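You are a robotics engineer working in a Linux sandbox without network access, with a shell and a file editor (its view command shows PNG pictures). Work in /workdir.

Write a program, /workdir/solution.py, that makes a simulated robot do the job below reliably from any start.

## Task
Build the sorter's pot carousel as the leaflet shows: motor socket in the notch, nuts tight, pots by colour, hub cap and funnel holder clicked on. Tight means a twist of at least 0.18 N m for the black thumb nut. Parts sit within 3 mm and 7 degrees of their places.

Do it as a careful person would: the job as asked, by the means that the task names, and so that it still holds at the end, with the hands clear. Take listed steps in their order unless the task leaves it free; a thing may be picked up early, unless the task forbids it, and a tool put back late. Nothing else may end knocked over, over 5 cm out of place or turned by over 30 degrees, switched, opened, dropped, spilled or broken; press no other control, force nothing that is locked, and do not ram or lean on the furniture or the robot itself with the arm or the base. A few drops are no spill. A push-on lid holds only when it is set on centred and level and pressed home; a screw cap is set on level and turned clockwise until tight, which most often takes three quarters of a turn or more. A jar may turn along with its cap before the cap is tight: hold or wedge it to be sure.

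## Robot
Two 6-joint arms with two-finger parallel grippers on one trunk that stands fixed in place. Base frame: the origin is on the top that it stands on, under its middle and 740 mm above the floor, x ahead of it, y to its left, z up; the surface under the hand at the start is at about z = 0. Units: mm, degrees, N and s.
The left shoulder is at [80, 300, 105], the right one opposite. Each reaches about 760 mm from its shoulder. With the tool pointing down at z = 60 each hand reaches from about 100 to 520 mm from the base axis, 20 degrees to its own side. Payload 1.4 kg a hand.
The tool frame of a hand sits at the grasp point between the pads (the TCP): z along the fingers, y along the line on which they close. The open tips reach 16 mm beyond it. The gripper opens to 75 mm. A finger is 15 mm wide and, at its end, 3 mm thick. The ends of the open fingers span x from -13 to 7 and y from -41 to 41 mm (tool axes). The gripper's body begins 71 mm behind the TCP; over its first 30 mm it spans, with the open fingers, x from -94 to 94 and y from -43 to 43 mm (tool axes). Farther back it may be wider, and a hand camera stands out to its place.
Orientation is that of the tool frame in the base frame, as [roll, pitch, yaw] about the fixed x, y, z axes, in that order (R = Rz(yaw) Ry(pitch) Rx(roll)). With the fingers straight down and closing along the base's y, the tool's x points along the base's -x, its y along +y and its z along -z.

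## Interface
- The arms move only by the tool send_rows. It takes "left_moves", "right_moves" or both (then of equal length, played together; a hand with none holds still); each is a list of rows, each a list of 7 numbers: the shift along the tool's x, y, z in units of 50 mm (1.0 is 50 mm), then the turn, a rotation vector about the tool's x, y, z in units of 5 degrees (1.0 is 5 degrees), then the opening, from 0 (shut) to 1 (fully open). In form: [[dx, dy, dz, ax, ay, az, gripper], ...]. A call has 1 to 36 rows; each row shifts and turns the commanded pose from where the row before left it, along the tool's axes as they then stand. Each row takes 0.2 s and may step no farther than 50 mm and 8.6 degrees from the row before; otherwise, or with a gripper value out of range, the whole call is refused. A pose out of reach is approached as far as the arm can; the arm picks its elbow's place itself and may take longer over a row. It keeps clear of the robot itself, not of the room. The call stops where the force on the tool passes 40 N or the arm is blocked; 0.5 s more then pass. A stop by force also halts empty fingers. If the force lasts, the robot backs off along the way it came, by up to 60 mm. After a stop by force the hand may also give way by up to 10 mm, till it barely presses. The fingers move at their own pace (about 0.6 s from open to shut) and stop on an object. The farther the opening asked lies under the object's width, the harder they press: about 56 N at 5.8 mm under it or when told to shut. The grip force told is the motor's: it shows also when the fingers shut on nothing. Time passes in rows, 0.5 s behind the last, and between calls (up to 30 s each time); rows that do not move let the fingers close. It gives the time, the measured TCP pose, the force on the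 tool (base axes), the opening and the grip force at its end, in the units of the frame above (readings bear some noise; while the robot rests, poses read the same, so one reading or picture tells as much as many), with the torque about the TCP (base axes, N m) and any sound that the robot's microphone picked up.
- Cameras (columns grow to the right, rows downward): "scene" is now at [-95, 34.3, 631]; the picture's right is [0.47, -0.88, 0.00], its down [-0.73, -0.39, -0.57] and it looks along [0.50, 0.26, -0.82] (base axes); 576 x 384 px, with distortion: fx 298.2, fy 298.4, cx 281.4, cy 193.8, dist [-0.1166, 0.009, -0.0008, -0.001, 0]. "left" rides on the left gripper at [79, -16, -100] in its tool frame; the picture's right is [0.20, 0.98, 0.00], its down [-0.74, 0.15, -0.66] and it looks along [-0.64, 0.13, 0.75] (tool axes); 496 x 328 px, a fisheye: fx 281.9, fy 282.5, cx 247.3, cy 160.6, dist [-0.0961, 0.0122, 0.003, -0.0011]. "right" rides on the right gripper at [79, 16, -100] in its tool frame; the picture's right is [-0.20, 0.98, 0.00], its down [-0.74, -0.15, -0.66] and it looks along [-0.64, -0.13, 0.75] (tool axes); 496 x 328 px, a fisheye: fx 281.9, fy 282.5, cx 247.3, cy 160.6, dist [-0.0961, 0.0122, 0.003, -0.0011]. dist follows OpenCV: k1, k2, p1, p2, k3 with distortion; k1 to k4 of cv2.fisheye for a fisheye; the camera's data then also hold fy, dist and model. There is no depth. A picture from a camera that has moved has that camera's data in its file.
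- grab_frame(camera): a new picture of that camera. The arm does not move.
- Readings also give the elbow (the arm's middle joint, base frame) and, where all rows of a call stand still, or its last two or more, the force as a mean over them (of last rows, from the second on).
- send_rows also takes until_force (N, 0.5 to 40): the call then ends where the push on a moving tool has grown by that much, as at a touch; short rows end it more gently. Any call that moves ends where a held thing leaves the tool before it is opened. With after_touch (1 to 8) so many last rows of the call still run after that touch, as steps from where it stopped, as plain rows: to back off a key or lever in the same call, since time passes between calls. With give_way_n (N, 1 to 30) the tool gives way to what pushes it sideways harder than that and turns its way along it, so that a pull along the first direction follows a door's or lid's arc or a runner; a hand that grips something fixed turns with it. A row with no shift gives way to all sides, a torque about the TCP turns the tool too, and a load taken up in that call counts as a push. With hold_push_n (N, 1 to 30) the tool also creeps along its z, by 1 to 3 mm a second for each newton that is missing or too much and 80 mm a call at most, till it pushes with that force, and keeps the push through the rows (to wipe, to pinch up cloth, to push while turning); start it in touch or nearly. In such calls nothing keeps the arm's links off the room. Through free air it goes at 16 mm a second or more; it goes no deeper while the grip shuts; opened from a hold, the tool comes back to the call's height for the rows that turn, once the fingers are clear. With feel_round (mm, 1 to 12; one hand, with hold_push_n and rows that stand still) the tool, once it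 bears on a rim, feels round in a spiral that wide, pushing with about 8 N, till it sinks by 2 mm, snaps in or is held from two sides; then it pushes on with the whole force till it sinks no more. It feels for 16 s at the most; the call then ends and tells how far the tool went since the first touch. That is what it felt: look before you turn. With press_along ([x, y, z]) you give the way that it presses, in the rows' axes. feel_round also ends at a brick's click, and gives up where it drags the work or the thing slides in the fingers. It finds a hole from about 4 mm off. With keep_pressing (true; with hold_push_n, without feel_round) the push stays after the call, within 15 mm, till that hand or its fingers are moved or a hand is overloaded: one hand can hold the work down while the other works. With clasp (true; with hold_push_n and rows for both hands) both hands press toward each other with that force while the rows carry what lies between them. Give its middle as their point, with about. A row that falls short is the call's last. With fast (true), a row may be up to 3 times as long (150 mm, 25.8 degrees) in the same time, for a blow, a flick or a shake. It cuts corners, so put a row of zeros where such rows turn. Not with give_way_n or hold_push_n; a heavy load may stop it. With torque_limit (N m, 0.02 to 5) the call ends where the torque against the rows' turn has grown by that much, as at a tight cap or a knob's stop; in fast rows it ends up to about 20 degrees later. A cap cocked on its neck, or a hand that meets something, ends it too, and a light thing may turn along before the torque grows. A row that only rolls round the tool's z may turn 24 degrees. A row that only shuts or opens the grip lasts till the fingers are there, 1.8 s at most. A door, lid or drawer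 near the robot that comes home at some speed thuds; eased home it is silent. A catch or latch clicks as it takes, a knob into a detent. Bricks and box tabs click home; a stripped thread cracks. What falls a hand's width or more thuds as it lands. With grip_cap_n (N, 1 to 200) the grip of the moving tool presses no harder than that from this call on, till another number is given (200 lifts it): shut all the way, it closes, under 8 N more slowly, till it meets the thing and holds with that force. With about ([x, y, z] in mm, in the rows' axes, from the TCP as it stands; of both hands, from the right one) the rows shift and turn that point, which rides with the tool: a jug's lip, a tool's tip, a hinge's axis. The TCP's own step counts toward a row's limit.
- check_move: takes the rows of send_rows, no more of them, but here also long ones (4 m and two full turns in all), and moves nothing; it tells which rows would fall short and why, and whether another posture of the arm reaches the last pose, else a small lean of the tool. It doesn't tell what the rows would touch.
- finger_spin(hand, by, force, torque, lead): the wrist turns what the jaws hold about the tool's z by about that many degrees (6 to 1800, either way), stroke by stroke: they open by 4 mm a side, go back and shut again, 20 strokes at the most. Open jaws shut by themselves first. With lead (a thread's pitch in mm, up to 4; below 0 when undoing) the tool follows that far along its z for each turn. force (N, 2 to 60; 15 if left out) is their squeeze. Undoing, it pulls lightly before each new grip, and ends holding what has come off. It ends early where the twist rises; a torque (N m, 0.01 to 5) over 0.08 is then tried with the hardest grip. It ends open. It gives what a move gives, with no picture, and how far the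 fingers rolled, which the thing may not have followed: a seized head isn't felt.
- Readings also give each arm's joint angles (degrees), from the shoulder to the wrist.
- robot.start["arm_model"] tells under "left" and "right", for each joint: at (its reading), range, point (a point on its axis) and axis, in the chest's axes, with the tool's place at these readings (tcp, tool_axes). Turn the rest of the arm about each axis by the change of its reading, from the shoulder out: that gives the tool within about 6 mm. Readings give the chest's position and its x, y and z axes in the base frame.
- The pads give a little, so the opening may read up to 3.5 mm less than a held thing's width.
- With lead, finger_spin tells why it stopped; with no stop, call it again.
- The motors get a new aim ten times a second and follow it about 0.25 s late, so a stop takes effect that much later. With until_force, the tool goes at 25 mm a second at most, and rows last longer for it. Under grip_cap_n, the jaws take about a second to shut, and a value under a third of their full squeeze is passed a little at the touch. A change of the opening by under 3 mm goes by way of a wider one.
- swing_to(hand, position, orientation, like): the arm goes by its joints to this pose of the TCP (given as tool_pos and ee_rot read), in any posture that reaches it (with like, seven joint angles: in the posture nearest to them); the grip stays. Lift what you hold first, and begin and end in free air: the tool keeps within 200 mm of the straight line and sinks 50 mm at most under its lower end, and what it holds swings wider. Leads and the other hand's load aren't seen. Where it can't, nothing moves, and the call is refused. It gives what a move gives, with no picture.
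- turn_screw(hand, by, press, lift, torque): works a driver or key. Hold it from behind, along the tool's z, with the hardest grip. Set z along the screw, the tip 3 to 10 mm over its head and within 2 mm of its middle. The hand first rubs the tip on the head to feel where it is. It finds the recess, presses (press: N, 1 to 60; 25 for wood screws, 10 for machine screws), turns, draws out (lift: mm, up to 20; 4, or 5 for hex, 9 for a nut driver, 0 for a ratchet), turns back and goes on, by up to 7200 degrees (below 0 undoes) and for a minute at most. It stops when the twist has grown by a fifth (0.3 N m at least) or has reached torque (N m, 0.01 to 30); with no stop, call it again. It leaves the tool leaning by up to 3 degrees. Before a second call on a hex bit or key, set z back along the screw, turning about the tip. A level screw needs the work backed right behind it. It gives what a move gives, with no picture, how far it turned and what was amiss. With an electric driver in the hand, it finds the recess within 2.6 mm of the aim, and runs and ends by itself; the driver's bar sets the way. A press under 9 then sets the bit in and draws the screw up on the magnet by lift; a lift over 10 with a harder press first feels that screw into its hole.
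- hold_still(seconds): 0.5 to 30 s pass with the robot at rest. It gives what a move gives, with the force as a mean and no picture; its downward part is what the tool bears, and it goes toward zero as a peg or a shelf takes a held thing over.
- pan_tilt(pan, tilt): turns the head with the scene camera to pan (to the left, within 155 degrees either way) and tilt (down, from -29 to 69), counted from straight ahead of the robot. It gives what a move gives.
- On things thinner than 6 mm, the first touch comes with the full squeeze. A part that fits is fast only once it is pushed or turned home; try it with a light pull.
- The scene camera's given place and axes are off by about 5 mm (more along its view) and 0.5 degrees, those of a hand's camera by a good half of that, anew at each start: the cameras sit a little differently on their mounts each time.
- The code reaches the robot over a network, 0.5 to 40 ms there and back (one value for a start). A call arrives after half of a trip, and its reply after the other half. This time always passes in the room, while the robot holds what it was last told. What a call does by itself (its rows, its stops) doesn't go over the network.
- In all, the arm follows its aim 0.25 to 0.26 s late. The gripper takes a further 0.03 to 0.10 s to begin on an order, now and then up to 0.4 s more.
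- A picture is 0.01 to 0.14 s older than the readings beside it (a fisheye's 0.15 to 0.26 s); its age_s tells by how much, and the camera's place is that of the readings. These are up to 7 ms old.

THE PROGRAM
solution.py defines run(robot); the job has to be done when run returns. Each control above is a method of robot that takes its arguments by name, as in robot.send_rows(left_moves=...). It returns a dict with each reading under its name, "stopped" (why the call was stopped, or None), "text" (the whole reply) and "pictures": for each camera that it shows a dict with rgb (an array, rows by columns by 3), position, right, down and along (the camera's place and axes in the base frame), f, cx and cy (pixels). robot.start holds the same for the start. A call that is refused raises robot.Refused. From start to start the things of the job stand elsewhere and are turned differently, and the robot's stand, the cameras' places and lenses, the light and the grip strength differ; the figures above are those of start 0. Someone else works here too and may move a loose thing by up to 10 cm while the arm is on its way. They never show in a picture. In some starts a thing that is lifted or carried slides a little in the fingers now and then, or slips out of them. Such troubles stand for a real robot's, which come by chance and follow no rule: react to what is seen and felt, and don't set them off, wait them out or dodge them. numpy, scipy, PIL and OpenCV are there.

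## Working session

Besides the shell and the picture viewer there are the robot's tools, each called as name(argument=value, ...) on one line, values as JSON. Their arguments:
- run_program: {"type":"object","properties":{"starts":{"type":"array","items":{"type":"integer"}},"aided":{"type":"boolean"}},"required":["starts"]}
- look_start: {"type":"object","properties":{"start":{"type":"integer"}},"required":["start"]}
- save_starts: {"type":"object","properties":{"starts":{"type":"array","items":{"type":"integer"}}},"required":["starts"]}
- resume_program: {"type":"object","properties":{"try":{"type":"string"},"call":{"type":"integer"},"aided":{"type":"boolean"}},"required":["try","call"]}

Start 0 reads:
time: 0.0
left_tool_pos: [397.2, 295.0, 112.8]
left_ee_rot: [-179.6, -0.8, -179.9]
left_wrist_force: [-0.2, -0.4, 0.1]
left_ft_torque: [-0.02, 0.0, 0.03]
left_opening: 75.0
left_finger_force: 0.0
left_joint angles: [0.6, 25.3, 0.0, 76.5, 79.0, 89.6, 0.6]
left_elbow: [193.1, 298.8, 344.2]
right_tool_pos: [397.8, -296.5, 120.1]
right_ee_rot: [179.8, -1.7, 179.6]
right_wrist_force: [-0.8, 0.6, -0.2]
right_ft_torque: [0.06, -0.04, 0.04]
right_opening: 75.0
right_finger_force: 0.1
right_joint angles: [0.4, 26.3, 0.0, 73.5, 81.8, 89.8, 0.7]
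right_elbow: [196.9, -299.1, 342.1]
chest position: [-0.0, -0.1, 105.1]
chest axes: [[1.0, 0.0, 0.0], [0.0, 1.0, 0.0], [0.0, 0.0, 1.0]]
head pan, tilt: [27.9, 55.6]
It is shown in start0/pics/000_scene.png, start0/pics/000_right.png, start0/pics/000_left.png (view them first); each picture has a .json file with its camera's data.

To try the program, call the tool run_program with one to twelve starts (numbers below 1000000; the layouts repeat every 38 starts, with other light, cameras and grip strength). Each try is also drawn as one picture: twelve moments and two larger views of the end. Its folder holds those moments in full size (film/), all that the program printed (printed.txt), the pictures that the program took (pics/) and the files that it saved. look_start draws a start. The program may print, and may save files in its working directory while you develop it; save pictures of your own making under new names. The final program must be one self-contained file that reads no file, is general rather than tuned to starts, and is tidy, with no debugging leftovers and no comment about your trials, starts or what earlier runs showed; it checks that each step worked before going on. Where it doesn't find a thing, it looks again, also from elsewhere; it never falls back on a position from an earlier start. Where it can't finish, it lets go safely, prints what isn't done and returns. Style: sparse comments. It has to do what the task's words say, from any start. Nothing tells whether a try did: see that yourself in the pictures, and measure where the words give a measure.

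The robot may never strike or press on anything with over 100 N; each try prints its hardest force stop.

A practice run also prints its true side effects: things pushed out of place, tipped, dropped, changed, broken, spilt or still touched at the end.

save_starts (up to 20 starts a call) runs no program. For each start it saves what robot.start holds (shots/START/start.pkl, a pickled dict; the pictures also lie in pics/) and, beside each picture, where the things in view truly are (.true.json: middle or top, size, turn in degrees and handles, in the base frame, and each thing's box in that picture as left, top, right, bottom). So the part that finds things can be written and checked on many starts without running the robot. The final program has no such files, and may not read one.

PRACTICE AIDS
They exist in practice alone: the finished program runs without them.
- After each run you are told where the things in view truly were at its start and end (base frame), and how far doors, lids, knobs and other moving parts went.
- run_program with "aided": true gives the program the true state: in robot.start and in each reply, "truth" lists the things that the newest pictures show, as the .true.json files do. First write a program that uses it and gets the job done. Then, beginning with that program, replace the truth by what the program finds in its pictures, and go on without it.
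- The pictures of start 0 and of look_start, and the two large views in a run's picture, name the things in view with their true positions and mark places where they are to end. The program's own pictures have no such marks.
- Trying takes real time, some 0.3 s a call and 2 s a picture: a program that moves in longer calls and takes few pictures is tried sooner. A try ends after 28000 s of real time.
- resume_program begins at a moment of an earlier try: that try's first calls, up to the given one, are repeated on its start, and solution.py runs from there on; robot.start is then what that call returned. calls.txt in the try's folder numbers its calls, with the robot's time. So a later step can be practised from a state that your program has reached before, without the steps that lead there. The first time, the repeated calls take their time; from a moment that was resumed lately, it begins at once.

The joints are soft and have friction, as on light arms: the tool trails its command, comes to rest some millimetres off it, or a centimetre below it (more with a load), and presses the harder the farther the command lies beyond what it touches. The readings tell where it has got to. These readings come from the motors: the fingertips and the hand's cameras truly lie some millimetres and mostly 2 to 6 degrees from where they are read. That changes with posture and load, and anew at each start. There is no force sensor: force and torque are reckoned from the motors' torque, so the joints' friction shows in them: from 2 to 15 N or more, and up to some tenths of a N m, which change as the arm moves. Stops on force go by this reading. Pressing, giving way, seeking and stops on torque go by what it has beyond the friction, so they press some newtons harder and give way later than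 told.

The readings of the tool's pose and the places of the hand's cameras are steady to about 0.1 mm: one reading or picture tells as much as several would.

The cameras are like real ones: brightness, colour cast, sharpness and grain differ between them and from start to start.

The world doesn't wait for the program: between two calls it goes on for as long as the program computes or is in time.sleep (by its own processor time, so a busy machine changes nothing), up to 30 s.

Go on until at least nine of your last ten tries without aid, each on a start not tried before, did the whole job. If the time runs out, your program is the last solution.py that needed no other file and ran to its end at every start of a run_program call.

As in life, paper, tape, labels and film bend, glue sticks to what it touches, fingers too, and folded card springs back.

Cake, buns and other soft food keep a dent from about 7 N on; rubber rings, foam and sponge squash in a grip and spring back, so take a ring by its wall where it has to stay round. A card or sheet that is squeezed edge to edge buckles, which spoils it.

```bash
cd /workdir && ls -laR . | head -60 && for f in start0/pics/*.json; do echo $f; cat $f; echo; done; nproc; python3 -c "import cv2, scipy, numpy; print(cv2.__version__, scipy.__version__, numpy.__version__)"
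```

```text
.:
total 16
drwxr-xr-x  4 agent agent 4096 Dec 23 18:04 .
drwxr-xr-x 22 root  root  4096 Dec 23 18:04 ..
drwxr-xr-x  2 agent agent 4096 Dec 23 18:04 pics
drwxr-xr-x  3 agent agent 4096 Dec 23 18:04 start0

./pics:
total 8
drwxr-xr-x 2 agent agent 4096 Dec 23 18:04 .
drwxr-xr-x 4 agent agent 4096 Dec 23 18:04 ..

./start0:
total 12
drwxr-xr-x 3 agent agent 4096 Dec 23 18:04 .
drwxr-xr-x 4 agent agent 4096 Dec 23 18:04 ..
drwxr-xr-x 2 agent agent 4096 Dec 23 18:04 pics

./start0/pics:
total 740
drwxr-xr-x 2 agent agent   4096 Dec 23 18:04 .
drwxr-xr-x 3 agent agent   4096 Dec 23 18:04 ..
-rw-r--r-- 1 agent agent    267 Jan  1  1970 000_left.json
-rw-r--r-- 1 agent agent 221486 Jan  1  1970 000_left.png
-rw-r--r-- 1 agent agent    273 Jan  1  1970 000_right.json
-rw-r--r-- 1 agent agent 181935 Jan  1  1970 000_right.png
-rw-r--r-- 1 agent agent    270 Jan  1  1970 000_scene.json
-rw-r--r-- 1 agent agent 324917 Jan  1  1970 000_scene.png
start0/pics/000_left.json
{"position": [320.2, 279.1, 214.7], "right": [-0.204, 0.979, -0.0037], "down": [0.748, 0.1582, 0.6445], "along": [0.6315, 0.1287, -0.7646], "f": 281.9, "cx": 247.3, "cy": 160.6, "fy": 282.5, "dist": [-0.0961, 0.0122, 0.003, -0.0011], "model": "fisheye", "age_s": 0.2}
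start0/pics/000_right.json
{"position": [322.3, -279.6, 223.1], "right": [0.2094, 0.9778, -0.0017], "down": [0.7567, -0.161, 0.6337], "along": [0.6193, -0.1341, -0.7736], "f": 281.9, "cx": 247.3, "cy": 160.6, "fy": 282.5, "dist": [-0.0961, 0.0122, 0.003, -0.0011], "model": "fisheye", "age_s": 0.162}
start0/pics/000_scene.json
{"position": [-95.0, 34.3, 631.0], "right": [0.4675, -0.884, 0.0], "down": [-0.7293, -0.3857, -0.5651], "along": [0.4996, 0.2642, -0.825], "f": 298.2, "cx": 281.4, "cy": 193.8, "fy": 298.4, "dist": [-0.1166, 0.009, -0.0008, -0.001, 0], "model": "radial", "age_s": 0.038}
2
4.12.0 1.16.1 2.3.5
```

View /workdir/start0/pics/000_scene.png

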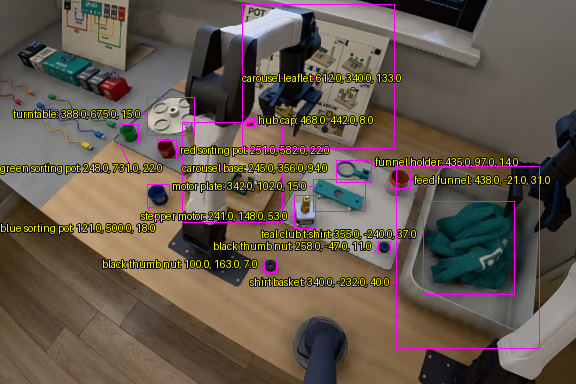

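View /workdir/start0/pics/000_right.png

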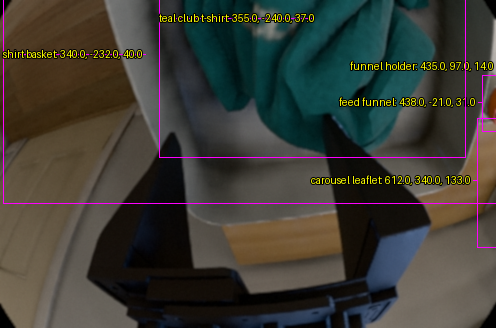

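View /workdir/start0/pics/000_left.png

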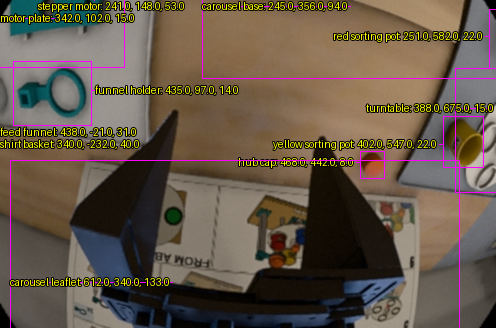

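save_starts(starts=[0,1,2,3,4,5,6,7,8,9,10,11,12,13,14,15,16,17,18,19])

```text
shots/0: start.pkl, pics/000_scene.true.json, pics/000_right.true.json, pics/000_left.true.json
shots/1: start.pkl, pics/000_scene.true.json, pics/000_right.true.json, pics/000_left.true.json
shots/2: start.pkl, pics/000_scene.true.json, pics/000_right.true.json, pics/000_left.true.json
shots/3: start.pkl, pics/000_scene.true.json, pics/000_right.true.json, pics/000_left.true.json
shots/4: start.pkl, pics/000_scene.true.json, pics/000_right.true.json, pics/000_left.true.json
shots/5: start.pkl, pics/000_scene.true.json, pics/000_right.true.json, pics/000_left.true.json
shots/6: start.pkl, pics/000_scene.true.json, pics/000_right.true.json, pics/000_left.true.json
shots/7: start.pkl, pics/000_scene.true.json, pics/000_right.true.json, pics/000_left.true.json
shots/8: start.pkl, pics/000_scene.true.json, pics/000_right.true.json, pics/000_left.true.json
shots/9: start.pkl, pics/000_scene.true.json, pics/000_right.true.json, pics/000_left.true.json
shots/10: start.pkl, pics/000_scene.true.json, pics/000_right.true.json, pics/000_left.true.json
shots/11: start.pkl, pics/000_scene.true.json, pics/000_right.true.json, pics/000_left.true.json
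shots/12: start.pkl, pics/000_scene.true.json, pics/000_right.true.json, pics/000_left.true.json
shots/13: start.pkl, pics/000_scene.true.json, pics/000_right.true.json, pics/000_left.true.json
shots/14: start.pkl, pics/000_scene.true.json, pics/000_right.true.json, pics/000_left.true.json
shots/15: start.pkl, pics/000_scene.true.json, pics/000_right.true.json, pics/000_left.true.json
shots/16: start.pkl, pics/000_scene.true.json, pics/000_right.true.json, pics/000_left.true.json
shots/17: start.pkl, pics/000_scene.true.json, pics/000_right.true.json, pics/000_left.true.json
shots/18: start.pkl, pics/000_scene.true.json, pics/000_right.true.json, pics/000_left.true.json
shots/19: start.pkl, pics/000_scene.true.json, pics/000_right.true.json, pics/000_left.true.json
```

look_start(start=1)

```text
time: 0.0
left_tool_pos: [398.1, 295.5, 105.9]
left_ee_rot: [-179.6, -0.6, -179.8]
left_wrist_force: [-0.6, -1.0, -0.2]
left_ft_torque: [0.02, -0.05, 0.0]
left_opening: 75.0
left_finger_force: 0.0
left_joint angles: [0.5, 25.2, 0.0, 78.1, 77.3, 89.6, 0.7]
left_elbow: [193.0, 298.9, 344.1]
right_tool_pos: [396.8, -295.6, 120.1]
right_ee_rot: [179.6, -1.8, 179.9]
right_wrist_force: [0.2, 0.5, 0.4]
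right_ft_torque: [0.0, -0.01, 0.0]
right_opening: 75.0
right_finger_force: 0.1
right_joint angles: [0.5, 26.3, 0.0, 73.6, 82.0, 89.6, 0.6]
right_elbow: [197.0, -299.0, 341.9]
chest position: [0.1, 0.2, 105.0]
chest axes: [[1.0, 0.0, 0.0], [0.0, 1.0, 0.0], [0.0, 0.0, 1.0]]
head pan, tilt: [25.3, 53.4]
pictures: runs/002_start1/pics/000_scene.png, runs/002_start1/pics/000_right.png, runs/002_start1/pics/000_left.png
```

```bash
cd /workdir && ls -R shots/0 && cat shots/0/pics/000_scene.true.json && python3 -c "
import pickle
d=pickle.load(open('shots/0/start.pkl','rb'))
for k,v in d.items():
    if k=='pictures':
        for c,p in v.items(): print(c,{a:(b if a!='rgb' else b.shape) for a,b in p.items()})
    else: print(k,repr(v))
"
```

```text
shots/0:
pics
start.pkl

shots/0/pics:
000_left.json
000_left.png
000_left.true.json
000_right.json
000_right.png
000_right.true.json
000_scene.json
000_scene.png
000_scene.true.json
{"time_s": 0.0, "things": [{"name": "carousel base", "centre": [245.0, 356.0, 94.0], "size": [220.0, 140.0, 187.0], "yaw": 94.0, "tilt": 0, "foot_top_z": [0.0, 187.0], "box": [182, 122, 282, 222]}, {"name": "stepper motor", "centre": [241.0, 148.0, 53.0], "size": [42.0, 49.0, 97.0], "yaw": -57.0, "tilt": 0, "foot_top_z": [4.0, 101.0], "box": [294, 195, 315, 228]}, {"name": "motor plate", "centre": [342.0, 102.0, 15.0], "size": [124.0, 42.0, 6.0], "yaw": -90.0, "tilt": 0, "foot_top_z": [12.0, 18.0], "box": [313, 179, 365, 211]}, {"name": "turntable", "centre": [388.0, 675.0, 15.0], "size": [176.0, 176.0, 22.0], "yaw": -90.0, "tilt": 0, "foot_top_z": [4.0, 26.0], "box": [147, 97, 194, 135]}, {"name": "red sorting pot", "centre": [251.0, 582.0, 22.0], "size": [46.0, 44.0, 36.0], "yaw": -65.0, "tilt": 0, "foot_top_z": [4.0, 40.0], "box": [157, 140, 176, 159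]}, {"name": "yellow sorting pot", "centre": [402.0, 547.0, 22.0], "size": [46.0, 44.0, 36.0], "yaw": 9.0, "tilt": 0, "foot_top_z": [4.0, 40.0]}, {"name": "green sorting pot", "centre": [248.0, 731.0, 22.0], "size": [46.0, 44.0, 36.0], "yaw": -90.0, "tilt": 0, "foot_top_z": [4.0, 40.0], "box": [119, 124, 138, 143]}, {"name": "blue sorting pot", "centre": [121.0, 500.0, 18.0], "size": [46.0, 44.0, 36.0], "yaw": -23.0, "tilt": 0, "foot_top_z": [0.0, 36.0], "box": [147, 184, 169, 207]}, {"name": "feed funnel", "centre": [438.0, -21.0, 31.0], "size": [48.0, 48.0, 46.0], "yaw": -90.0, "tilt": 0, "foot_top_z": [8.0, 54.0], "box": [389, 169, 410, 188]}, {"name": "black thumb nut", "centre": [100.0, 163.0, 7.0], "size": [26.0, 26.0, 14.0], "yaw": 168.0, "tilt": 0, "foot_top_z": [0.0, 14.0], "box": [264, 259, 276, 272]}, {"name": "black thumb nut", "centre": [258.0, -47.0, 11.0], "size": [26.0, 26.0, 14.0], "yaw": 119.0, "tilt": 0, "foot_top_z": [4.0, 18.0], "box": [378, 241, 390, 253]}, {"name": "hub cap", "centre": [468.0, 442.0, 8.0], "size": [24.0, 24.0, 16.0], "yaw": 155.0, "tilt": 0, "foot_top_z": [0.0, 16.0], "box": [246, 118, 254, 126]}, {"name": "funnel holder", "centre": [435.0, 97.0, 14.0], "size": [91.0, 54.0, 20.0], "yaw": -90.0, "tilt": 0, "foot_top_z": [4.0, 24.0], "box": [336, 160, 371, 182]}, {"name": "teal club t-shirt", "centre": [355.0, -240.0, 37.0], "corners": [[237.0, -170.0, 13.0], [293.0, -325.0, 14.0], [442.0, -314.0, 8.0], [390.0, -147.0, 8.0]], "top_z": 114.0, "own_corners": [[416.0, -252.0, 6.0], [338.0, -264.0, 6.0], [341.0, -142.0, 5.0], [393.0, -317.0, 6.0]], "lies_open": 0.19, "neck": [242.0, -190.0, 6.0], "box": [423, 201, 514, 294]}, {"name": "shirt basket", "centre": [340.0, -232.0, 40.0], "size": [340.0, 260.0, 80.0], "yaw": 180.0, "tilt": 0,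 "foot_top_z": [0.0, 80.0], "box": [396, 166, 539, 348]}, {"name": "carousel leaflet", "centre": [612.0, 340.0, 133.0], "size": [420.0, 193.0, 265.0], "yaw": -88.0, "tilt": 0, "foot_top_z": [0.0, 265.0], "box": [242, 4, 394, 148]}]}stopped None
text 'time: 0.0\nleft_tool_pos: [397.2, 295.0, 112.8]\nleft_ee_rot: [-179.6, -0.8, -179.9]\nleft_wrist_force: [-0.2, -0.4, 0.1]\nleft_ft_torque: [-0.02, 0.0, 0.03]\nleft_opening: 75.0\nleft_finger_force: 0.0\nleft_joint angles: [0.6, 25.3, 0.0, 76.5, 79.0, 89.6, 0.6]\nleft_elbow: [193.1, 298.8, 344.2]\nright_tool_pos: [397.8, -296.5, 120.1]\nright_ee_rot: [179.8, -1.7, 179.6]\nright_wrist_force: [-0.8, 0.6, -0.2]\nright_ft_torque: [0.06, -0.04, 0.04]\nright_opening: 75.0\nright_finger_force: 0.1\nright_joint angles: [0.4, 26.3, 0.0, 73.5, 81.8, 89.8, 0.7]\nright_elbow: [196.9, -299.1, 342.1]\nchest position: [-0.0, -0.1, 105.1]\nchest axes: [[1.0, 0.0, 0.0], [0.0, 1.0, 0.0], [0.0, 0.0, 1.0]]\nhead pan, tilt: [27.9, 55.6]'
time 0.0
left_tool_pos [397.2, 295.0, 112.8]
left_ee_rot [-179.6, -0.8, -179.9]
left_wrist_force [-0.2, -0.4, 0.1]
left_ft_torque [-0.02, 0.0, 0.03]
left_opening 75.0
left_finger_force 0.0
left_joint angles [0.6, 25.3, 0.0, 76.5, 79.0, 89.6, 0.6]
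left_elbow [193.1, 298.8, 344.2]
right_tool_pos [397.8, -296.5, 120.1]
right_ee_rot [179.8, -1.7, 179.6]
right_wrist_force [-0.8, 0.6, -0.2]
right_ft_torque [0.06, -0.04, 0.04]
right_opening 75.0
right_finger_force 0.1
right_joint angles [0.4, 26.3, 0.0, 73.5, 81.8, 89.8, 0.7]
right_elbow [196.9, -299.1, 342.1]
chest position [-0.0, -0.1, 105.1]
chest axes [[1.0, 0.0, 0.0], [0.0, 1.0, 0.0], [0.0, 0.0, 1.0]]
head pan, tilt [27.9, 55.6]
scene {'position': array([-95. ,  34.3, 631. ]), 'right': array([ 0.4675, -0.884 ,  0.    ]), 'down': array([-0.7293, -0.3857, -0.5651]), 'along': array([ 0.4996,  0.2642, -0.825 ]), 'f': 298.2, 'cx': 281.4, 'cy': 193.8, 'fy': 298.4, 'dist': array([-0.1166,  0.009 , -0.0008, -0.001 ,  0.    ]), 'model': 'radial', 'age_s': 0.038, 'rgb': (384, 576, 3)}
right {'position': array([ 322.3, -279.6,  223.1]), 'right': array([ 0.2094,  0.9778, -0.0017]), 'down': array([ 0.7567, -0.161 ,  0.6337]), 'along': array([ 0.6193, -0.1341, -0.7736]), 'f': 281.9, 'cx': 247.3, 'cy': 160.6, 'fy': 282.5, 'dist': array([-0.0961,  0.0122,  0.003 , -0.0011]), 'model': 'fisheye', 'age_s': 0.162, 'rgb': (328, 496, 3)}
left {'position': array([320.2, 279.1, 214.7]), 'right': array([-0.204 ,  0.979 , -0.0037]), 'down': array([0.748 , 0.1582, 0.6445]), 'along': array([ 0.6315,  0.1287, -0.7646]), 'f': 281.9, 'cx': 247.3, 'cy': 160.6, 'fy': 282.5, 'dist': array([-0.0961,  0.0122,  0.003 , -0.0011]), 'model': 'fisheye', 'age_s': 0.2, 'rgb': (328, 496, 3)}
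arm_model {'left': {'at': [0.55, 25.25, 0.0, 76.53, 79.02, 89.55, 0.63], 'range': [[-148.0, 173.0], [-88.0, 118.0], [0.0, 0.0], [2.0, 175.0], [-88.0, 88.0], [2.0, 178.0], [-118.0, 118.0]], 'point': [[60.0, 300.0, -40.9], [80.0, 299.8, 0.0], [80.0, 299.8, 0.0], [192.6, 298.7, 238.8], [444.7, 296.3, 247.5], [483.2, 295.9, 173.0], [443.2, 296.0, 138.2]], 'axis': [[0.0, 0.0, -1.0], [0.0096, 1.0, 0.0], [0.0, 0.0, 0.0], [0.0096, 1.0, 0.0], [0.0096, 1.0, 0.0], [0.9999, -0.0096, -0.0139], [0.014, 0.0077, 0.9999]], 'slides': [False, False, False, False, False, False, False], 'tcp': [397.3, 295.0, 7.9], 'tool_axes': [[-0.9999, -0.0014, 0.014], [-0.0015, 1.0, -0.0077], [-0.014, -0.0077, -0.9999]]}, 'right': {'at': [0.38, 26.3, 0.0, 73.52, 81.84, 89.78, 0.75], 'range': [[-148.0, 173.0], [-88.0, 118.0], [0.0, 0.0], [2.0, 175.0], [-88.0, 88.0], [2.0, 178.0], [-118.0, 118.0]], 'point': [[60.0, -300.0, -40.9], [80.0, -299.8, 0.0], [80.0, -299.8, 0.0], [197.0, -299.1, 236.7], [448.6, -297.4, 254.0], [486.0, -297.1, 178.9], [445.4, -297.3, 144.8]], 'axis': [[0.0, 0.0, 1.0], [-0.0067, 1.0, 0.0], [0.0, 0.0, 0.0], [-0.0067, 1.0, 0.0], [-0.0067, 1.0, 0.0], [-0.9996, -0.0067, 0.029], [-0.029, 0.0036, -0.9996]], 'slides': [False, False, False, False, False, False, False], 'tcp': [397.7, -296.5, 15.1], 'tool_axes': [[-0.9996, 0.0064, 0.029], [0.0065, 1.0, 0.0034], [-0.029, 0.0036, -0.9996]]}}
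```

View /workdir/runs/002_start1/pics/000_scene.png

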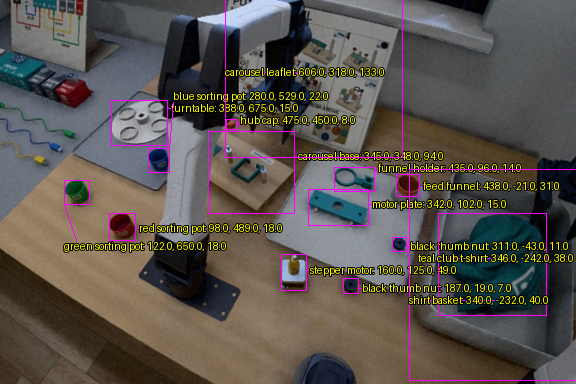

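save_starts(starts=[20,21,22,23,24,25,26,27,28,29,30,31,32,33,34,35,36,37])

```text
shots/20: start.pkl, pics/000_scene.true.json, pics/000_right.true.json, pics/000_left.true.json
shots/21: start.pkl, pics/000_scene.true.json, pics/000_right.true.json, pics/000_left.true.json
shots/22: start.pkl, pics/000_scene.true.json, pics/000_right.true.json, pics/000_left.true.json
shots/23: start.pkl, pics/000_scene.true.json, pics/000_right.true.json, pics/000_left.true.json
shots/24: start.pkl, pics/000_scene.true.json, pics/000_right.true.json, pics/000_left.true.json
shots/25: start.pkl, pics/000_scene.true.json, pics/000_right.true.json, pics/000_left.true.json
shots/26: start.pkl, pics/000_scene.true.json, pics/000_right.true.json, pics/000_left.true.json
shots/27: start.pkl, pics/000_scene.true.json, pics/000_right.true.json, pics/000_left.true.json
shots/28: start.pkl, pics/000_scene.true.json, pics/000_right.true.json, pics/000_left.true.json
shots/29: start.pkl, pics/000_scene.true.json, pics/000_right.true.json, pics/000_left.true.json
shots/30: start.pkl, pics/000_scene.true.json, pics/000_right.true.json, pics/000_left.true.json
shots/31: start.pkl, pics/000_scene.true.json, pics/000_right.true.json, pics/000_left.true.json
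shots/32: start.pkl, pics/000_scene.true.json, pics/000_right.true.json, pics/000_left.true.json
shots/33: start.pkl, pics/000_scene.true.json, pics/000_right.true.json, pics/000_left.true.json
shots/34: start.pkl, pics/000_scene.true.json, pics/000_right.true.json, pics/000_left.true.json
shots/35: start.pkl, pics/000_scene.true.json, pics/000_right.true.json, pics/000_left.true.json
shots/36: start.pkl, pics/000_scene.true.json, pics/000_right.true.json, pics/000_left.true.json
shots/37: start.pkl, pics/000_scene.true.json, pics/000_right.true.json, pics/000_left.true.json
```

```bash
cd /workdir && mkdir -p tools view && cat > tools/tab.py <<'E'
import json,glob
import collections
rows=collections.defaultdict(list)
for s in range(38):
    th={}
    for c in ['scene','left','right']:
        for t in json.load(open(f'shots/{s}/pics/000_{c}.true.json'))['things']:
            k=(t['name'],tuple(t['centre']))
            th.setdefault(k,t)
            if c=='scene' and 'box' in t: th[k]['vis']=1
    for k,t in th.items(): rows[t['name']].append((s,t))
for n,l in rows.items():
    print('==',n,len(l), set(tuple(t.get('size',[])) for s,t in l))
    print('  ',' '.join(f"{s}:({t['centre'][0]:.0f},{t['centre'][1]:.0f},{t['centre'][2]:.0f}|{t.get('yaw',0):.0f}{'' if t.get('tilt',0)==0 else ' T%d'%t['tilt']}){'' if t.get('vis') else '*'}" for s,t in l))
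E
python3 tools/tab.py
```

```text
== carousel base 38 {(220.0, 140.0, 187.0)}
   0:(245,356,94|94) 1:(345,348,94|79) 2:(342,385,94|178) 3:(331,-83,94|-5) 4:(282,251,94|-25) 5:(284,332,94|-160) 6:(233,354,94|90) 7:(312,158,94|-90) 8:(322,191,94|-2) 9:(366,266,94|-10) 10:(302,250,94|-99) 11:(359,251,94|2) 12:(311,220,94|-168) 13:(319,261,94|-91) 14:(321,173,94|173) 15:(312,257,94|-88) 16:(284,-94,94|2) 17:(285,152,94|-83) 18:(191,-36,94|166) 19:(301,220,94|-10) 20:(364,-84,94|-6) 21:(280,178,94|179) 22:(220,46,94|154) 23:(285,366,94|-98) 24:(348,155,94|-166) 25:(277,368,94|-172) 26:(341,95,94|0) 27:(324,178,94|179) 28:(315,250,94|-90) 29:(285,132,94|160) 30:(279,326,94|167) 31:(369,239,94|-160) 32:(289,242,94|-21) 33:(371,232,94|13) 34:(337,360,94|163) 35:(230,57,94|-148) 36:(242,403,94|-179) 37:(259,175,94|-171)
== stepper motor 38 {(42.0, 49.0, 97.0)}
   0:(241,148,53|-57) 1:(160,125,49|114) 2:(134,111,49|-132) 3:(258,-241,53|-90) 4:(136,71,49|-12) 5:(149,124,49|-7) 6:(119,165,49|-115) 7:(144,36,49|174) 8:(273,-30,53|83) 9:(277,23,53|-64) 10:(273,24,53|-176) 11:(118,134,49|-95) 12:(158,27,49|38) 13:(161,34,49|166) 14:(95,-52,49|-150) 15:(193,142,49|167) 16:(246,-250,53|35) 17:(265,-69,53|71) 18:(259,-241,53|-90) 19:(247,37,53|78) 20:(282,-256,53|-179) 21:(196,57,49|-176) 22:(274,-175,53|-53) 23:(257,180,53|59) 24:(258,-41,53|-90) 25:(158,216,49|128) 26:(181,-103,49|111) 27:(146,-54,49|-13) 28:(176,60,49|-76) 29:(131,-102,49|-168) 30:(115,146,49|-60) 31:(245,25,53|162) 32:(258,59,53|-90) 33:(126,34,49|85) 34:(239,154,53|167) 35:(144,-155,49|126) 36:(268,171,53|4) 37:(223,33,49|90)
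== motor plate 38 {(124.0, 42.0, 6.0)}
   0:(342,102,15|-90) 1:(342,102,15|-90) 2:(342,102,15|-90) 3:(342,-298,15|-90) 4:(342,2,15|-90) 5:(342,102,15|-90) 6:(342,102,15|-90) 7:(342,-98,15|-90) 8:(342,-98,15|-90) 9:(342,2,15|-90) 10:(342,2,15|-90) 11:(342,2,15|-90) 12:(342,2,15|-90) 13:(342,2,15|-90) 14:(346,-95,15|-92) 15:(342,2,15|-90) 16:(342,-298,15|-90) 17:(342,-98,15|-90) 18:(342,-298,15|-90) 19:(344,6,15|-89) 20:(342,-298,15|-90) 21:(342,-98,15|-90) 22:(342,-198,15|-90) 23:(342,102,15|-90) 24:(342,-98,15|-90) 25:(342,102,15|-90) 26:(350,-154,15|-90) 27:(342,-98,15|-90) 28:(342,2,15|-90) 29:(342,-98,15|-90) 30:(342,102,15|-90) 31:(342,2,15|-90) 32:(342,2,15|-90) 33:(342,2,15|-90) 34:(342,102,15|-90) 35:(342,-198,15|-90) 36:(342,102,15|-90) 37:(342,-98,15|-90)
== turntable 38 {(176.0, 176.0, 22.0)}
   0:(388,675,15|-90) 1:(388,675,15|-90) 2:(388,675,15|-90) 3:(388,275,15|-90) 4:(388,575,15|-90) 5:(388,675,15|-90) 6:(388,675,15|-90) 7:(388,475,15|-90) 8:(388,475,15|-90) 9:(388,575,15|-90) 10:(388,575,15|-90) 11:(388,575,15|-90) 12:(388,575,15|-90) 13:(388,575,15|-90) 14:(388,475,15|-90) 15:(388,575,15|-90) 16:(388,275,15|-90) 17:(388,475,15|-90) 18:(388,275,15|-90) 19:(388,575,15|-90) 20:(388,275,15|-90) 21:(388,475,15|-90) 22:(390,372,15|-90) 23:(388,675,15|-90) 24:(386,460,15|-89) 25:(388,675,15|-90) 26:(388,375,15|-90) 27:(388,475,15|-90) 28:(388,575,15|-90) 29:(388,475,15|-90) 30:(388,675,15|-90) 31:(390,560,15|-90) 32:(388,575,15|-90) 33:(388,575,15|-90) 34:(388,675,15|-90) 35:(358,376,15|-89) 36:(394,679,15|-91) 37:(388,475,15|-90)
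== red sorting pot 38 {(46.0, 44.0, 36.0)}
   0:(251,582,22|-65) 1:(98,489,18|-164) 2:(234,621,22|69)* 3:(161,246,18|-105) 4:(183,452,18|-79) 5:(186,662,18|-18) 6:(49,552,18|62) 7:(257,365,22|3) 8:(249,406,22|129) 9:(255,484,22|-161) 10:(120,557,18|162) 11:(248,548,22|-90)* 12:(58,453,18|-169) 13:(248,548,22|-90) 14:(248,501,22|0) 15:(239,534,22|120) 16:(182,225,18|-170) 17:(248,448,22|-90)* 18:(110,167,18|-91) 19:(132,484,18|102) 20:(153,201,18|-101) 21:(256,463,22|34)* 22:(250,345,22|-90) 23:(242,595,22|-165) 24:(181,421,18|165)* 25:(52,630,18|61) 26:(245,298,22|-40) 27:(184,449,18|62) 28:(240,507,22|-131) 29:(89,447,18|134) 30:(104,637,18|69) 31:(252,463,22|-69)* 32:(91,491,18|-34) 33:(248,548,22|-90)* 34:(186,589,18|2) 35:(140,225,18|-78) 36:(100,580,18|-158) 37:(183,452,18|-126)
== yellow sorting pot 38 {(46.0, 44.0, 36.0)}
   0:(402,547,22|9)* 1:(358,533,22|-90)* 2:(385,519,22|-49) 3:(358,133,22|-90) 4:(358,433,22|-90) 5:(380,546,22|-81)* 6:(357,513,22|-179)* 7:(358,333,22|-90) 8:(358,333,22|-90) 9:(358,433,22|-90) 10:(323,446,22|1)* 11:(374,429,22|-72) 12:(324,439,22|125) 13:(358,433,22|-90) 14:(358,333,22|-90) 15:(383,418,22|15) 16:(322,140,22|-90) 17:(365,343,22|110) 18:(338,113,22|149) 19:(358,433,22|-90) 20:(380,112,22|-146) 21:(317,321,22|-12) 22:(360,230,22|-90) 23:(358,533,22|-90)* 24:(319,318,22|-119) 25:(324,526,22|119) 26:(358,233,22|-90) 27:(381,335,22|126) 28:(330,431,22|176)* 29:(358,333,22|-90) 30:(358,533,22|-90)* 31:(361,418,22|-90) 32:(320,415,22|-112) 33:(324,446,22|-103) 34:(324,514,22|106)* 35:(405,212,22|1) 36:(362,537,22|-91) 37:(358,333,22|-90)
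== green sorting pot 38 {(46.0, 44.0, 36.0)}
   0:(248,731,22|-90) 1:(122,650,18|-41) 2:(58,570,18|-149) 3:(242,297,22|113) 4:(237,582,22|85)* 5:(76,706,18|144) 6:(184,724,18|99) 7:(26,481,18|131) 8:(167,481,18|3) 9:(248,631,22|-90) 10:(50,640,18|-138) 11:(151,541,18|6) 12:(248,611,22|-22) 13:(138,580,18|-18) 14:(106,484,18|-1) 15:(77,581,18|89) 16:(248,331,22|-90) 17:(142,472,18|-134) 18:(243,274,22|-115) 19:(158,598,18|111) 20:(61,158,18|69) 21:(248,531,22|-90) 22:(126,426,18|-135) 23:(147,671,18|-62) 24:(98,484,18|155) 25:(234,726,22|124) 26:(253,404,22|139) 27:(124,536,18|-70) 28:(105,607,18|94) 29:(245,515,22|20) 30:(235,748,22|60) 31:(181,565,18|102) 32:(124,573,18|92) 33:(62,452,18|129) 34:(253,746,22|158) 35:(188,344,18|-114) 36:(76,690,18|-160) 37:(90,471,18|-131)
== blue sorting pot 35 {(46.0, 44.0, 36.0)}
   0:(121,500,18|-23) 1:(280,529,22|-32) 2:(134,489,18|-68) 3:(283,151,22|-177) 4:(281,412,22|-161) 5:(103,467,18|36) 6:(159,562,18|178) 7:(159,332,18|53) 8:(243,315,22|-19) 9:(198,311,18|47) 10:(254,463,22|-90)* 11:(96,443,18|-7) 12:(150,517,18|91) 13:(190,365,18|-1)* 14:(260,329,22|71) 15:(176,422,18|-148) 16:(111,63,18|-109) 17:(235,384,22|-100) 18:(262,129,22|-149) 19:(269,423,22|-5)* 20:(300,44,18|6) 21:(235,328,22|-15) 22:(187,254,18|122) 23:(131,481,18|-49) 24:(235,320,22|-16) 25:(107,497,18|-85) 26:(252,224,22|6) 27:(242,376,22|-104) 29:(161,343,18|95) 30:(123,486,18|-151) 33:(254,463,22|-90) 34:(121,495,18|139) 35:(254,244,22|24) 36:(249,533,22|-39) 37:(188,351,18|143)
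== feed funnel 38 {(48.0, 48.0, 46.0)}
   0:(438,-21,31|-90) 1:(438,-21,31|-90) 2:(545,10,23|-118) 3:(599,-374,23|-140)* 4:(438,-121,31|-90) 5:(398,-56,27|-79) 6:(373,-51,27|-167) 7:(463,-152,24|58 T73) 8:(503,-244,23|-138) 9:(517,-148,20|-95 T73) 10:(378,-107,27|63) 11:(371,-123,23|-70 T62) 12:(339,-155,27|1) 13:(392,-139,27|-7) 14:(385,-248,27|157) 15:(438,-121,31|-90) 16:(386,-409,27|83) 17:(395,-233,28|27 T8) 18:(428,-372,27|-124) 19:(387,-129,27|58) 20:(435,-360,27|-63) 21:(438,-221,31|-90) 22:(375,-330,27|-13) 23:(438,-21,31|-90) 24:(576,-156,23|39 T180) 25:(438,-21,31|-90) 26:(493,-355,19|-145 T62) 27:(502,-219,23|56) 28:(394,-151,27|174) 29:(513,-223,19|65 T62) 30:(571,-19,23|101 T180) 31:(384,-105,27|89) 32:(345,-137,27|1) 33:(438,-121,31|-90) 34:(377,-9,27|-83) 35:(550,-249,23|-143) 36:(547,-3,23|26) 37:(393,-237,27|175)
== black thumb nut 75 {(26.0, 26.0, 14.0)}
   0:(100,163,7|168) 0:(258,-47,11|119) 1:(187,19,7|-146) 1:(311,-43,11|42) 2:(266,88,11|23) 2:(236,-48,11|-80) 3:(256,-304,11|-111) 3:(224,-427,12|-169 T7)* 4:(92,-12,7|93) 4:(299,-122,11|147) 5:(226,43,11|-151) 5:(325,-26,11|-48) 6:(249,43,11|-57) 6:(188,22,7|-65) 7:(242,-93,11|48) 7:(327,-232,11|-171) 8:(286,-160,11|63) 8:(298,-262,11|31) 9:(201,-51,9|-23 T26) 9:(111,-187,7|-55) 10:(227,-84,11|-36) 10:(297,-162,11|-23) 11:(269,-56,11|-66) 11:(98,49,7|-27) 12:(264,6,11|-11) 12:(193,-72,7|149) 13:(63,55,7|-112) 13:(309,-148,11|37) 14:(225,-143,12|24 T8) 14:(308,-235,11|-171) 15:(237,-57,11|5) 15:(94,-87,7|96) 16:(280,-343,11|-159) 17:(222,-170,12|94 T7) 17:(130,-91,7|173) 18:(273,-323,11|16) 18:(313,-467,12|39 T8)* 19:(123,-65,7|-28) 19:(327,-142,11|81) 20:(235,-321,11|-6) 20:(265,-466,12|-26 T8)* 21:(166,-157,7|-9) 21:(298,-195,11|129) 22:(116,-180,7|110) 22:(178,-308,7|-45) 23:(255,51,11|15) 23:(226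,-9,11|-163) 24:(181,-31,7|114) 24:(211,-182,13|90) 25:(177,60,7|126) 25:(246,-32,11|145) 26:(147,-195,7|109) 26:(243,-295,11|92) 27:(192,-143,7|-97) 27:(255,-234,11|-177) 28:(227,-14,11|82) 28:(285,-85,11|32) 29:(291,-100,11|-70) 29:(180,-166,7|-111) 30:(320,9,11|-162) 30:(299,-61,11|167) 31:(258,-38,11|-90) 31:(197,-54,7|-159) 32:(129,17,7|-21) 32:(151,-54,7|-8) 33:(243,9,11|-21) 33:(195,-71,7|-55) 34:(145,113,7|-53) 34:(181,-31,7|-158) 35:(258,-238,11|-90) 35:(289,-295,11|-37) 36:(274,19,11|-17) 36:(243,-65,12|-58 T7) 37:(175,-116,7|-80) 37:(332,-214,11|51)
== hub cap 38 {(24.0, 24.0, 16.0)}
   0:(468,442,8|155) 1:(475,450,8|-128) 2:(471,504,12|0) 3:(411,43,8|112) 4:(431,403,12|151) 5:(467,445,8|126) 6:(476,451,8|69) 7:(419,221,8|-50) 8:(434,329,12|20) 9:(421,420,12|126) 10:(428,458,12|160) 11:(442,433,12|-90) 12:(365,344,8|-32) 13:(469,453,12|71) 14:(442,333,12|-90) 15:(475,416,12|-26) 16:(405,32,8|-148) 17:(479,255,8|101) 18:(450,25,8|142) 19:(432,406,12|143) 20:(415,26,8|-5) 21:(449,206,8|-54) 22:(477,202,12|-112) 23:(465,315,8|-68) 24:(400,336,12|-72) 25:(431,514,12|41) 26:(406,230,12|90) 27:(442,333,12|-90) 28:(421,344,8|127) 29:(370,267,8|64) 30:(427,549,12|-85)* 31:(416,419,12|59) 32:(418,414,12|-127) 33:(419,459,12|-108) 34:(421,518,12|-141)* 35:(478,173,8|157) 36:(463,525,12|-133) 37:(423,313,12|-40)
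== funnel holder 38 {(91.0, 54.0, 20.0)}
   0:(435,97,14|-90) 1:(435,96,14|-90) 2:(435,59,14|82) 3:(435,-304,14|-90) 4:(434,-25,14|58) 5:(433,39,14|149) 6:(443,58,14|-162) 7:(450,-80,14|-60) 8:(434,-140,14|149) 9:(429,-38,14|-156) 10:(435,-4,14|-90) 11:(435,-3,14|-90) 12:(439,8,14|-29) 13:(438,-38,14|99) 14:(439,-104,14|-92) 15:(424,-32,14|-64) 16:(435,-303,14|-90) 17:(437,-137,14|67) 18:(560,-341,10|180) 19:(437,1,14|-89) 20:(527,-336,10|65) 21:(436,-108,14|39) 22:(435,-203,14|-90) 23:(538,47,10|175) 24:(434,-133,14|-11) 25:(435,96,14|-90) 26:(436,-176,14|-25) 27:(441,-117,14|111) 28:(435,-4,14|-90) 29:(435,-104,14|-90) 30:(435,97,14|-90) 31:(435,-4,14|-90) 32:(435,-4,14|-90) 33:(435,-3,14|-90) 34:(435,97,14|-90) 35:(435,-204,14|-90) 36:(435,96,14|-90) 37:(435,-104,14|-90)
== teal club t-shirt 31 {()}
   0:(355,-240,37|0) 1:(346,-242,38|0) 2:(344,-241,37|0) 4:(331,-342,39|0) 5:(342,-242,38|0) 6:(344,-241,37|0) 7:(331,-442,39|0) 8:(331,-442,39|0) 9:(331,-342,39|0) 10:(331,-342,39|0) 11:(331,-342,39|0) 12:(331,-342,39|0) 13:(331,-342,39|0) 14:(331,-442,39|0) 15:(331,-342,39|0) 17:(331,-442,39|0) 19:(331,-342,39|0) 21:(331,-442,39|0) 23:(344,-242,38|0) 24:(331,-442,39|0) 25:(345,-241,37|0) 27:(331,-442,39|0) 28:(331,-342,39|0) 29:(331,-442,39|0) 30:(343,-241,37|0) 31:(331,-342,39|0) 32:(331,-342,39|0) 33:(331,-342,39|0) 34:(346,-243,37|0) 36:(345,-241,37|0) 37:(331,-442,39|0)
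== shirt basket 34 {(340.0, 260.0, 80.0)}
   0:(340,-232,40|180) 1:(340,-232,40|180) 2:(340,-232,40|180) 4:(340,-332,40|180) 5:(340,-232,40|180) 6:(340,-232,40|180) 7:(340,-432,40|180) 8:(340,-432,40|180) 9:(340,-332,40|180) 10:(340,-332,40|180) 11:(340,-332,40|180) 12:(340,-332,40|180) 13:(340,-332,40|180) 14:(340,-432,40|180) 15:(340,-332,40|180) 17:(340,-432,40|180) 19:(340,-332,40|180) 21:(340,-432,40|180) 22:(340,-532,40|180) 23:(340,-232,40|180) 24:(340,-432,40|180) 25:(340,-232,40|180) 26:(340,-532,40|180) 27:(340,-432,40|180) 28:(340,-332,40|180) 29:(340,-432,40|180) 30:(340,-232,40|180) 31:(340,-332,40|180) 32:(340,-332,40|180) 33:(340,-332,40|180) 34:(340,-232,40|180) 35:(340,-532,40|180) 36:(340,-232,40|180) 37:(340,-432,40|180)
== carousel leaflet 16 {(420.0, 193.0, 265.0)}
   0:(612,340,133|-88) 1:(606,318,133|-90) 5:(615,301,133|-89) 6:(610,352,133|-91) 9:(612,279,133|-89) 10:(610,261,133|-90) 12:(616,253,133|-90) 13:(612,233,133|-90) 15:(612,213,133|-90) 19:(611,236,133|-91) 23:(610,350,133|-90) 28:(609,276,133|-89) 30:(610,330,133|-91) 31:(610,250,133|-90) 32:(616,253,133|-90) 34:(608,370,133|-89)
== grey pot tray 23 {(290.0, 280.0, 10.0)}
   2:(350,633,5|-90) 3:(350,233,5|-90) 7:(350,433,5|-90) 8:(350,433,5|-90) 14:(350,433,5|-90) 16:(350,233,5|-90) 17:(350,433,5|-90) 18:(350,233,5|-90) 20:(350,233,5|-90) 21:(350,433,5|-90) 22:(352,330,5|-90) 24:(349,418,5|-89) 25:(350,633,5|-90) 26:(350,333,5|-90) 27:(350,433,5|-90) 28:(350,533,5|-90) 29:(350,433,5|-90) 31:(352,518,5|-90) 32:(350,533,5|-90) 33:(350,533,5|-90) 35:(350,333,5|-90) 36:(356,638,5|-91) 37:(350,433,5|-90)
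== white motor tray 7 {(290.0, 280.0, 40.0)}
   3:(350,-333,20|-90) 16:(350,-333,20|-90) 18:(350,-333,20|-90) 20:(350,-333,20|-90) 22:(350,-233,20|-90) 26:(358,-189,20|-90) 35:(350,-233,20|-90)
== green plug 4 {(16.0, 14.0, 52.0)}
   3:(260,432,7|180 T90)* 16:(260,432,7|180 T90)* 18:(260,432,7|180 T90)* 20:(260,432,7|180 T90)*
== blue plug 2 {(16.0, 14.0, 47.0)}
   4:(207,734,7|-180 T90) 16:(207,434,7|-180 T90)*
== yellow plug 1 {(16.0, 14.0, 51.0)}
   11:(155,732,7|180 T90)
```

```bash
cd /workdir && python3 -c "
import cv2,numpy as np
for k in range(2):
    ims=[cv2.imread(f'shots/{s}/pics/000_scene.png') for s in range(k*9,k*9+9)]
    cv2.imwrite(f'view/m{k}.png',np.vstack([np.hstack(ims[i*3:i*3+3]) for i in range(3)]))
"
```

```text
(no output)
```

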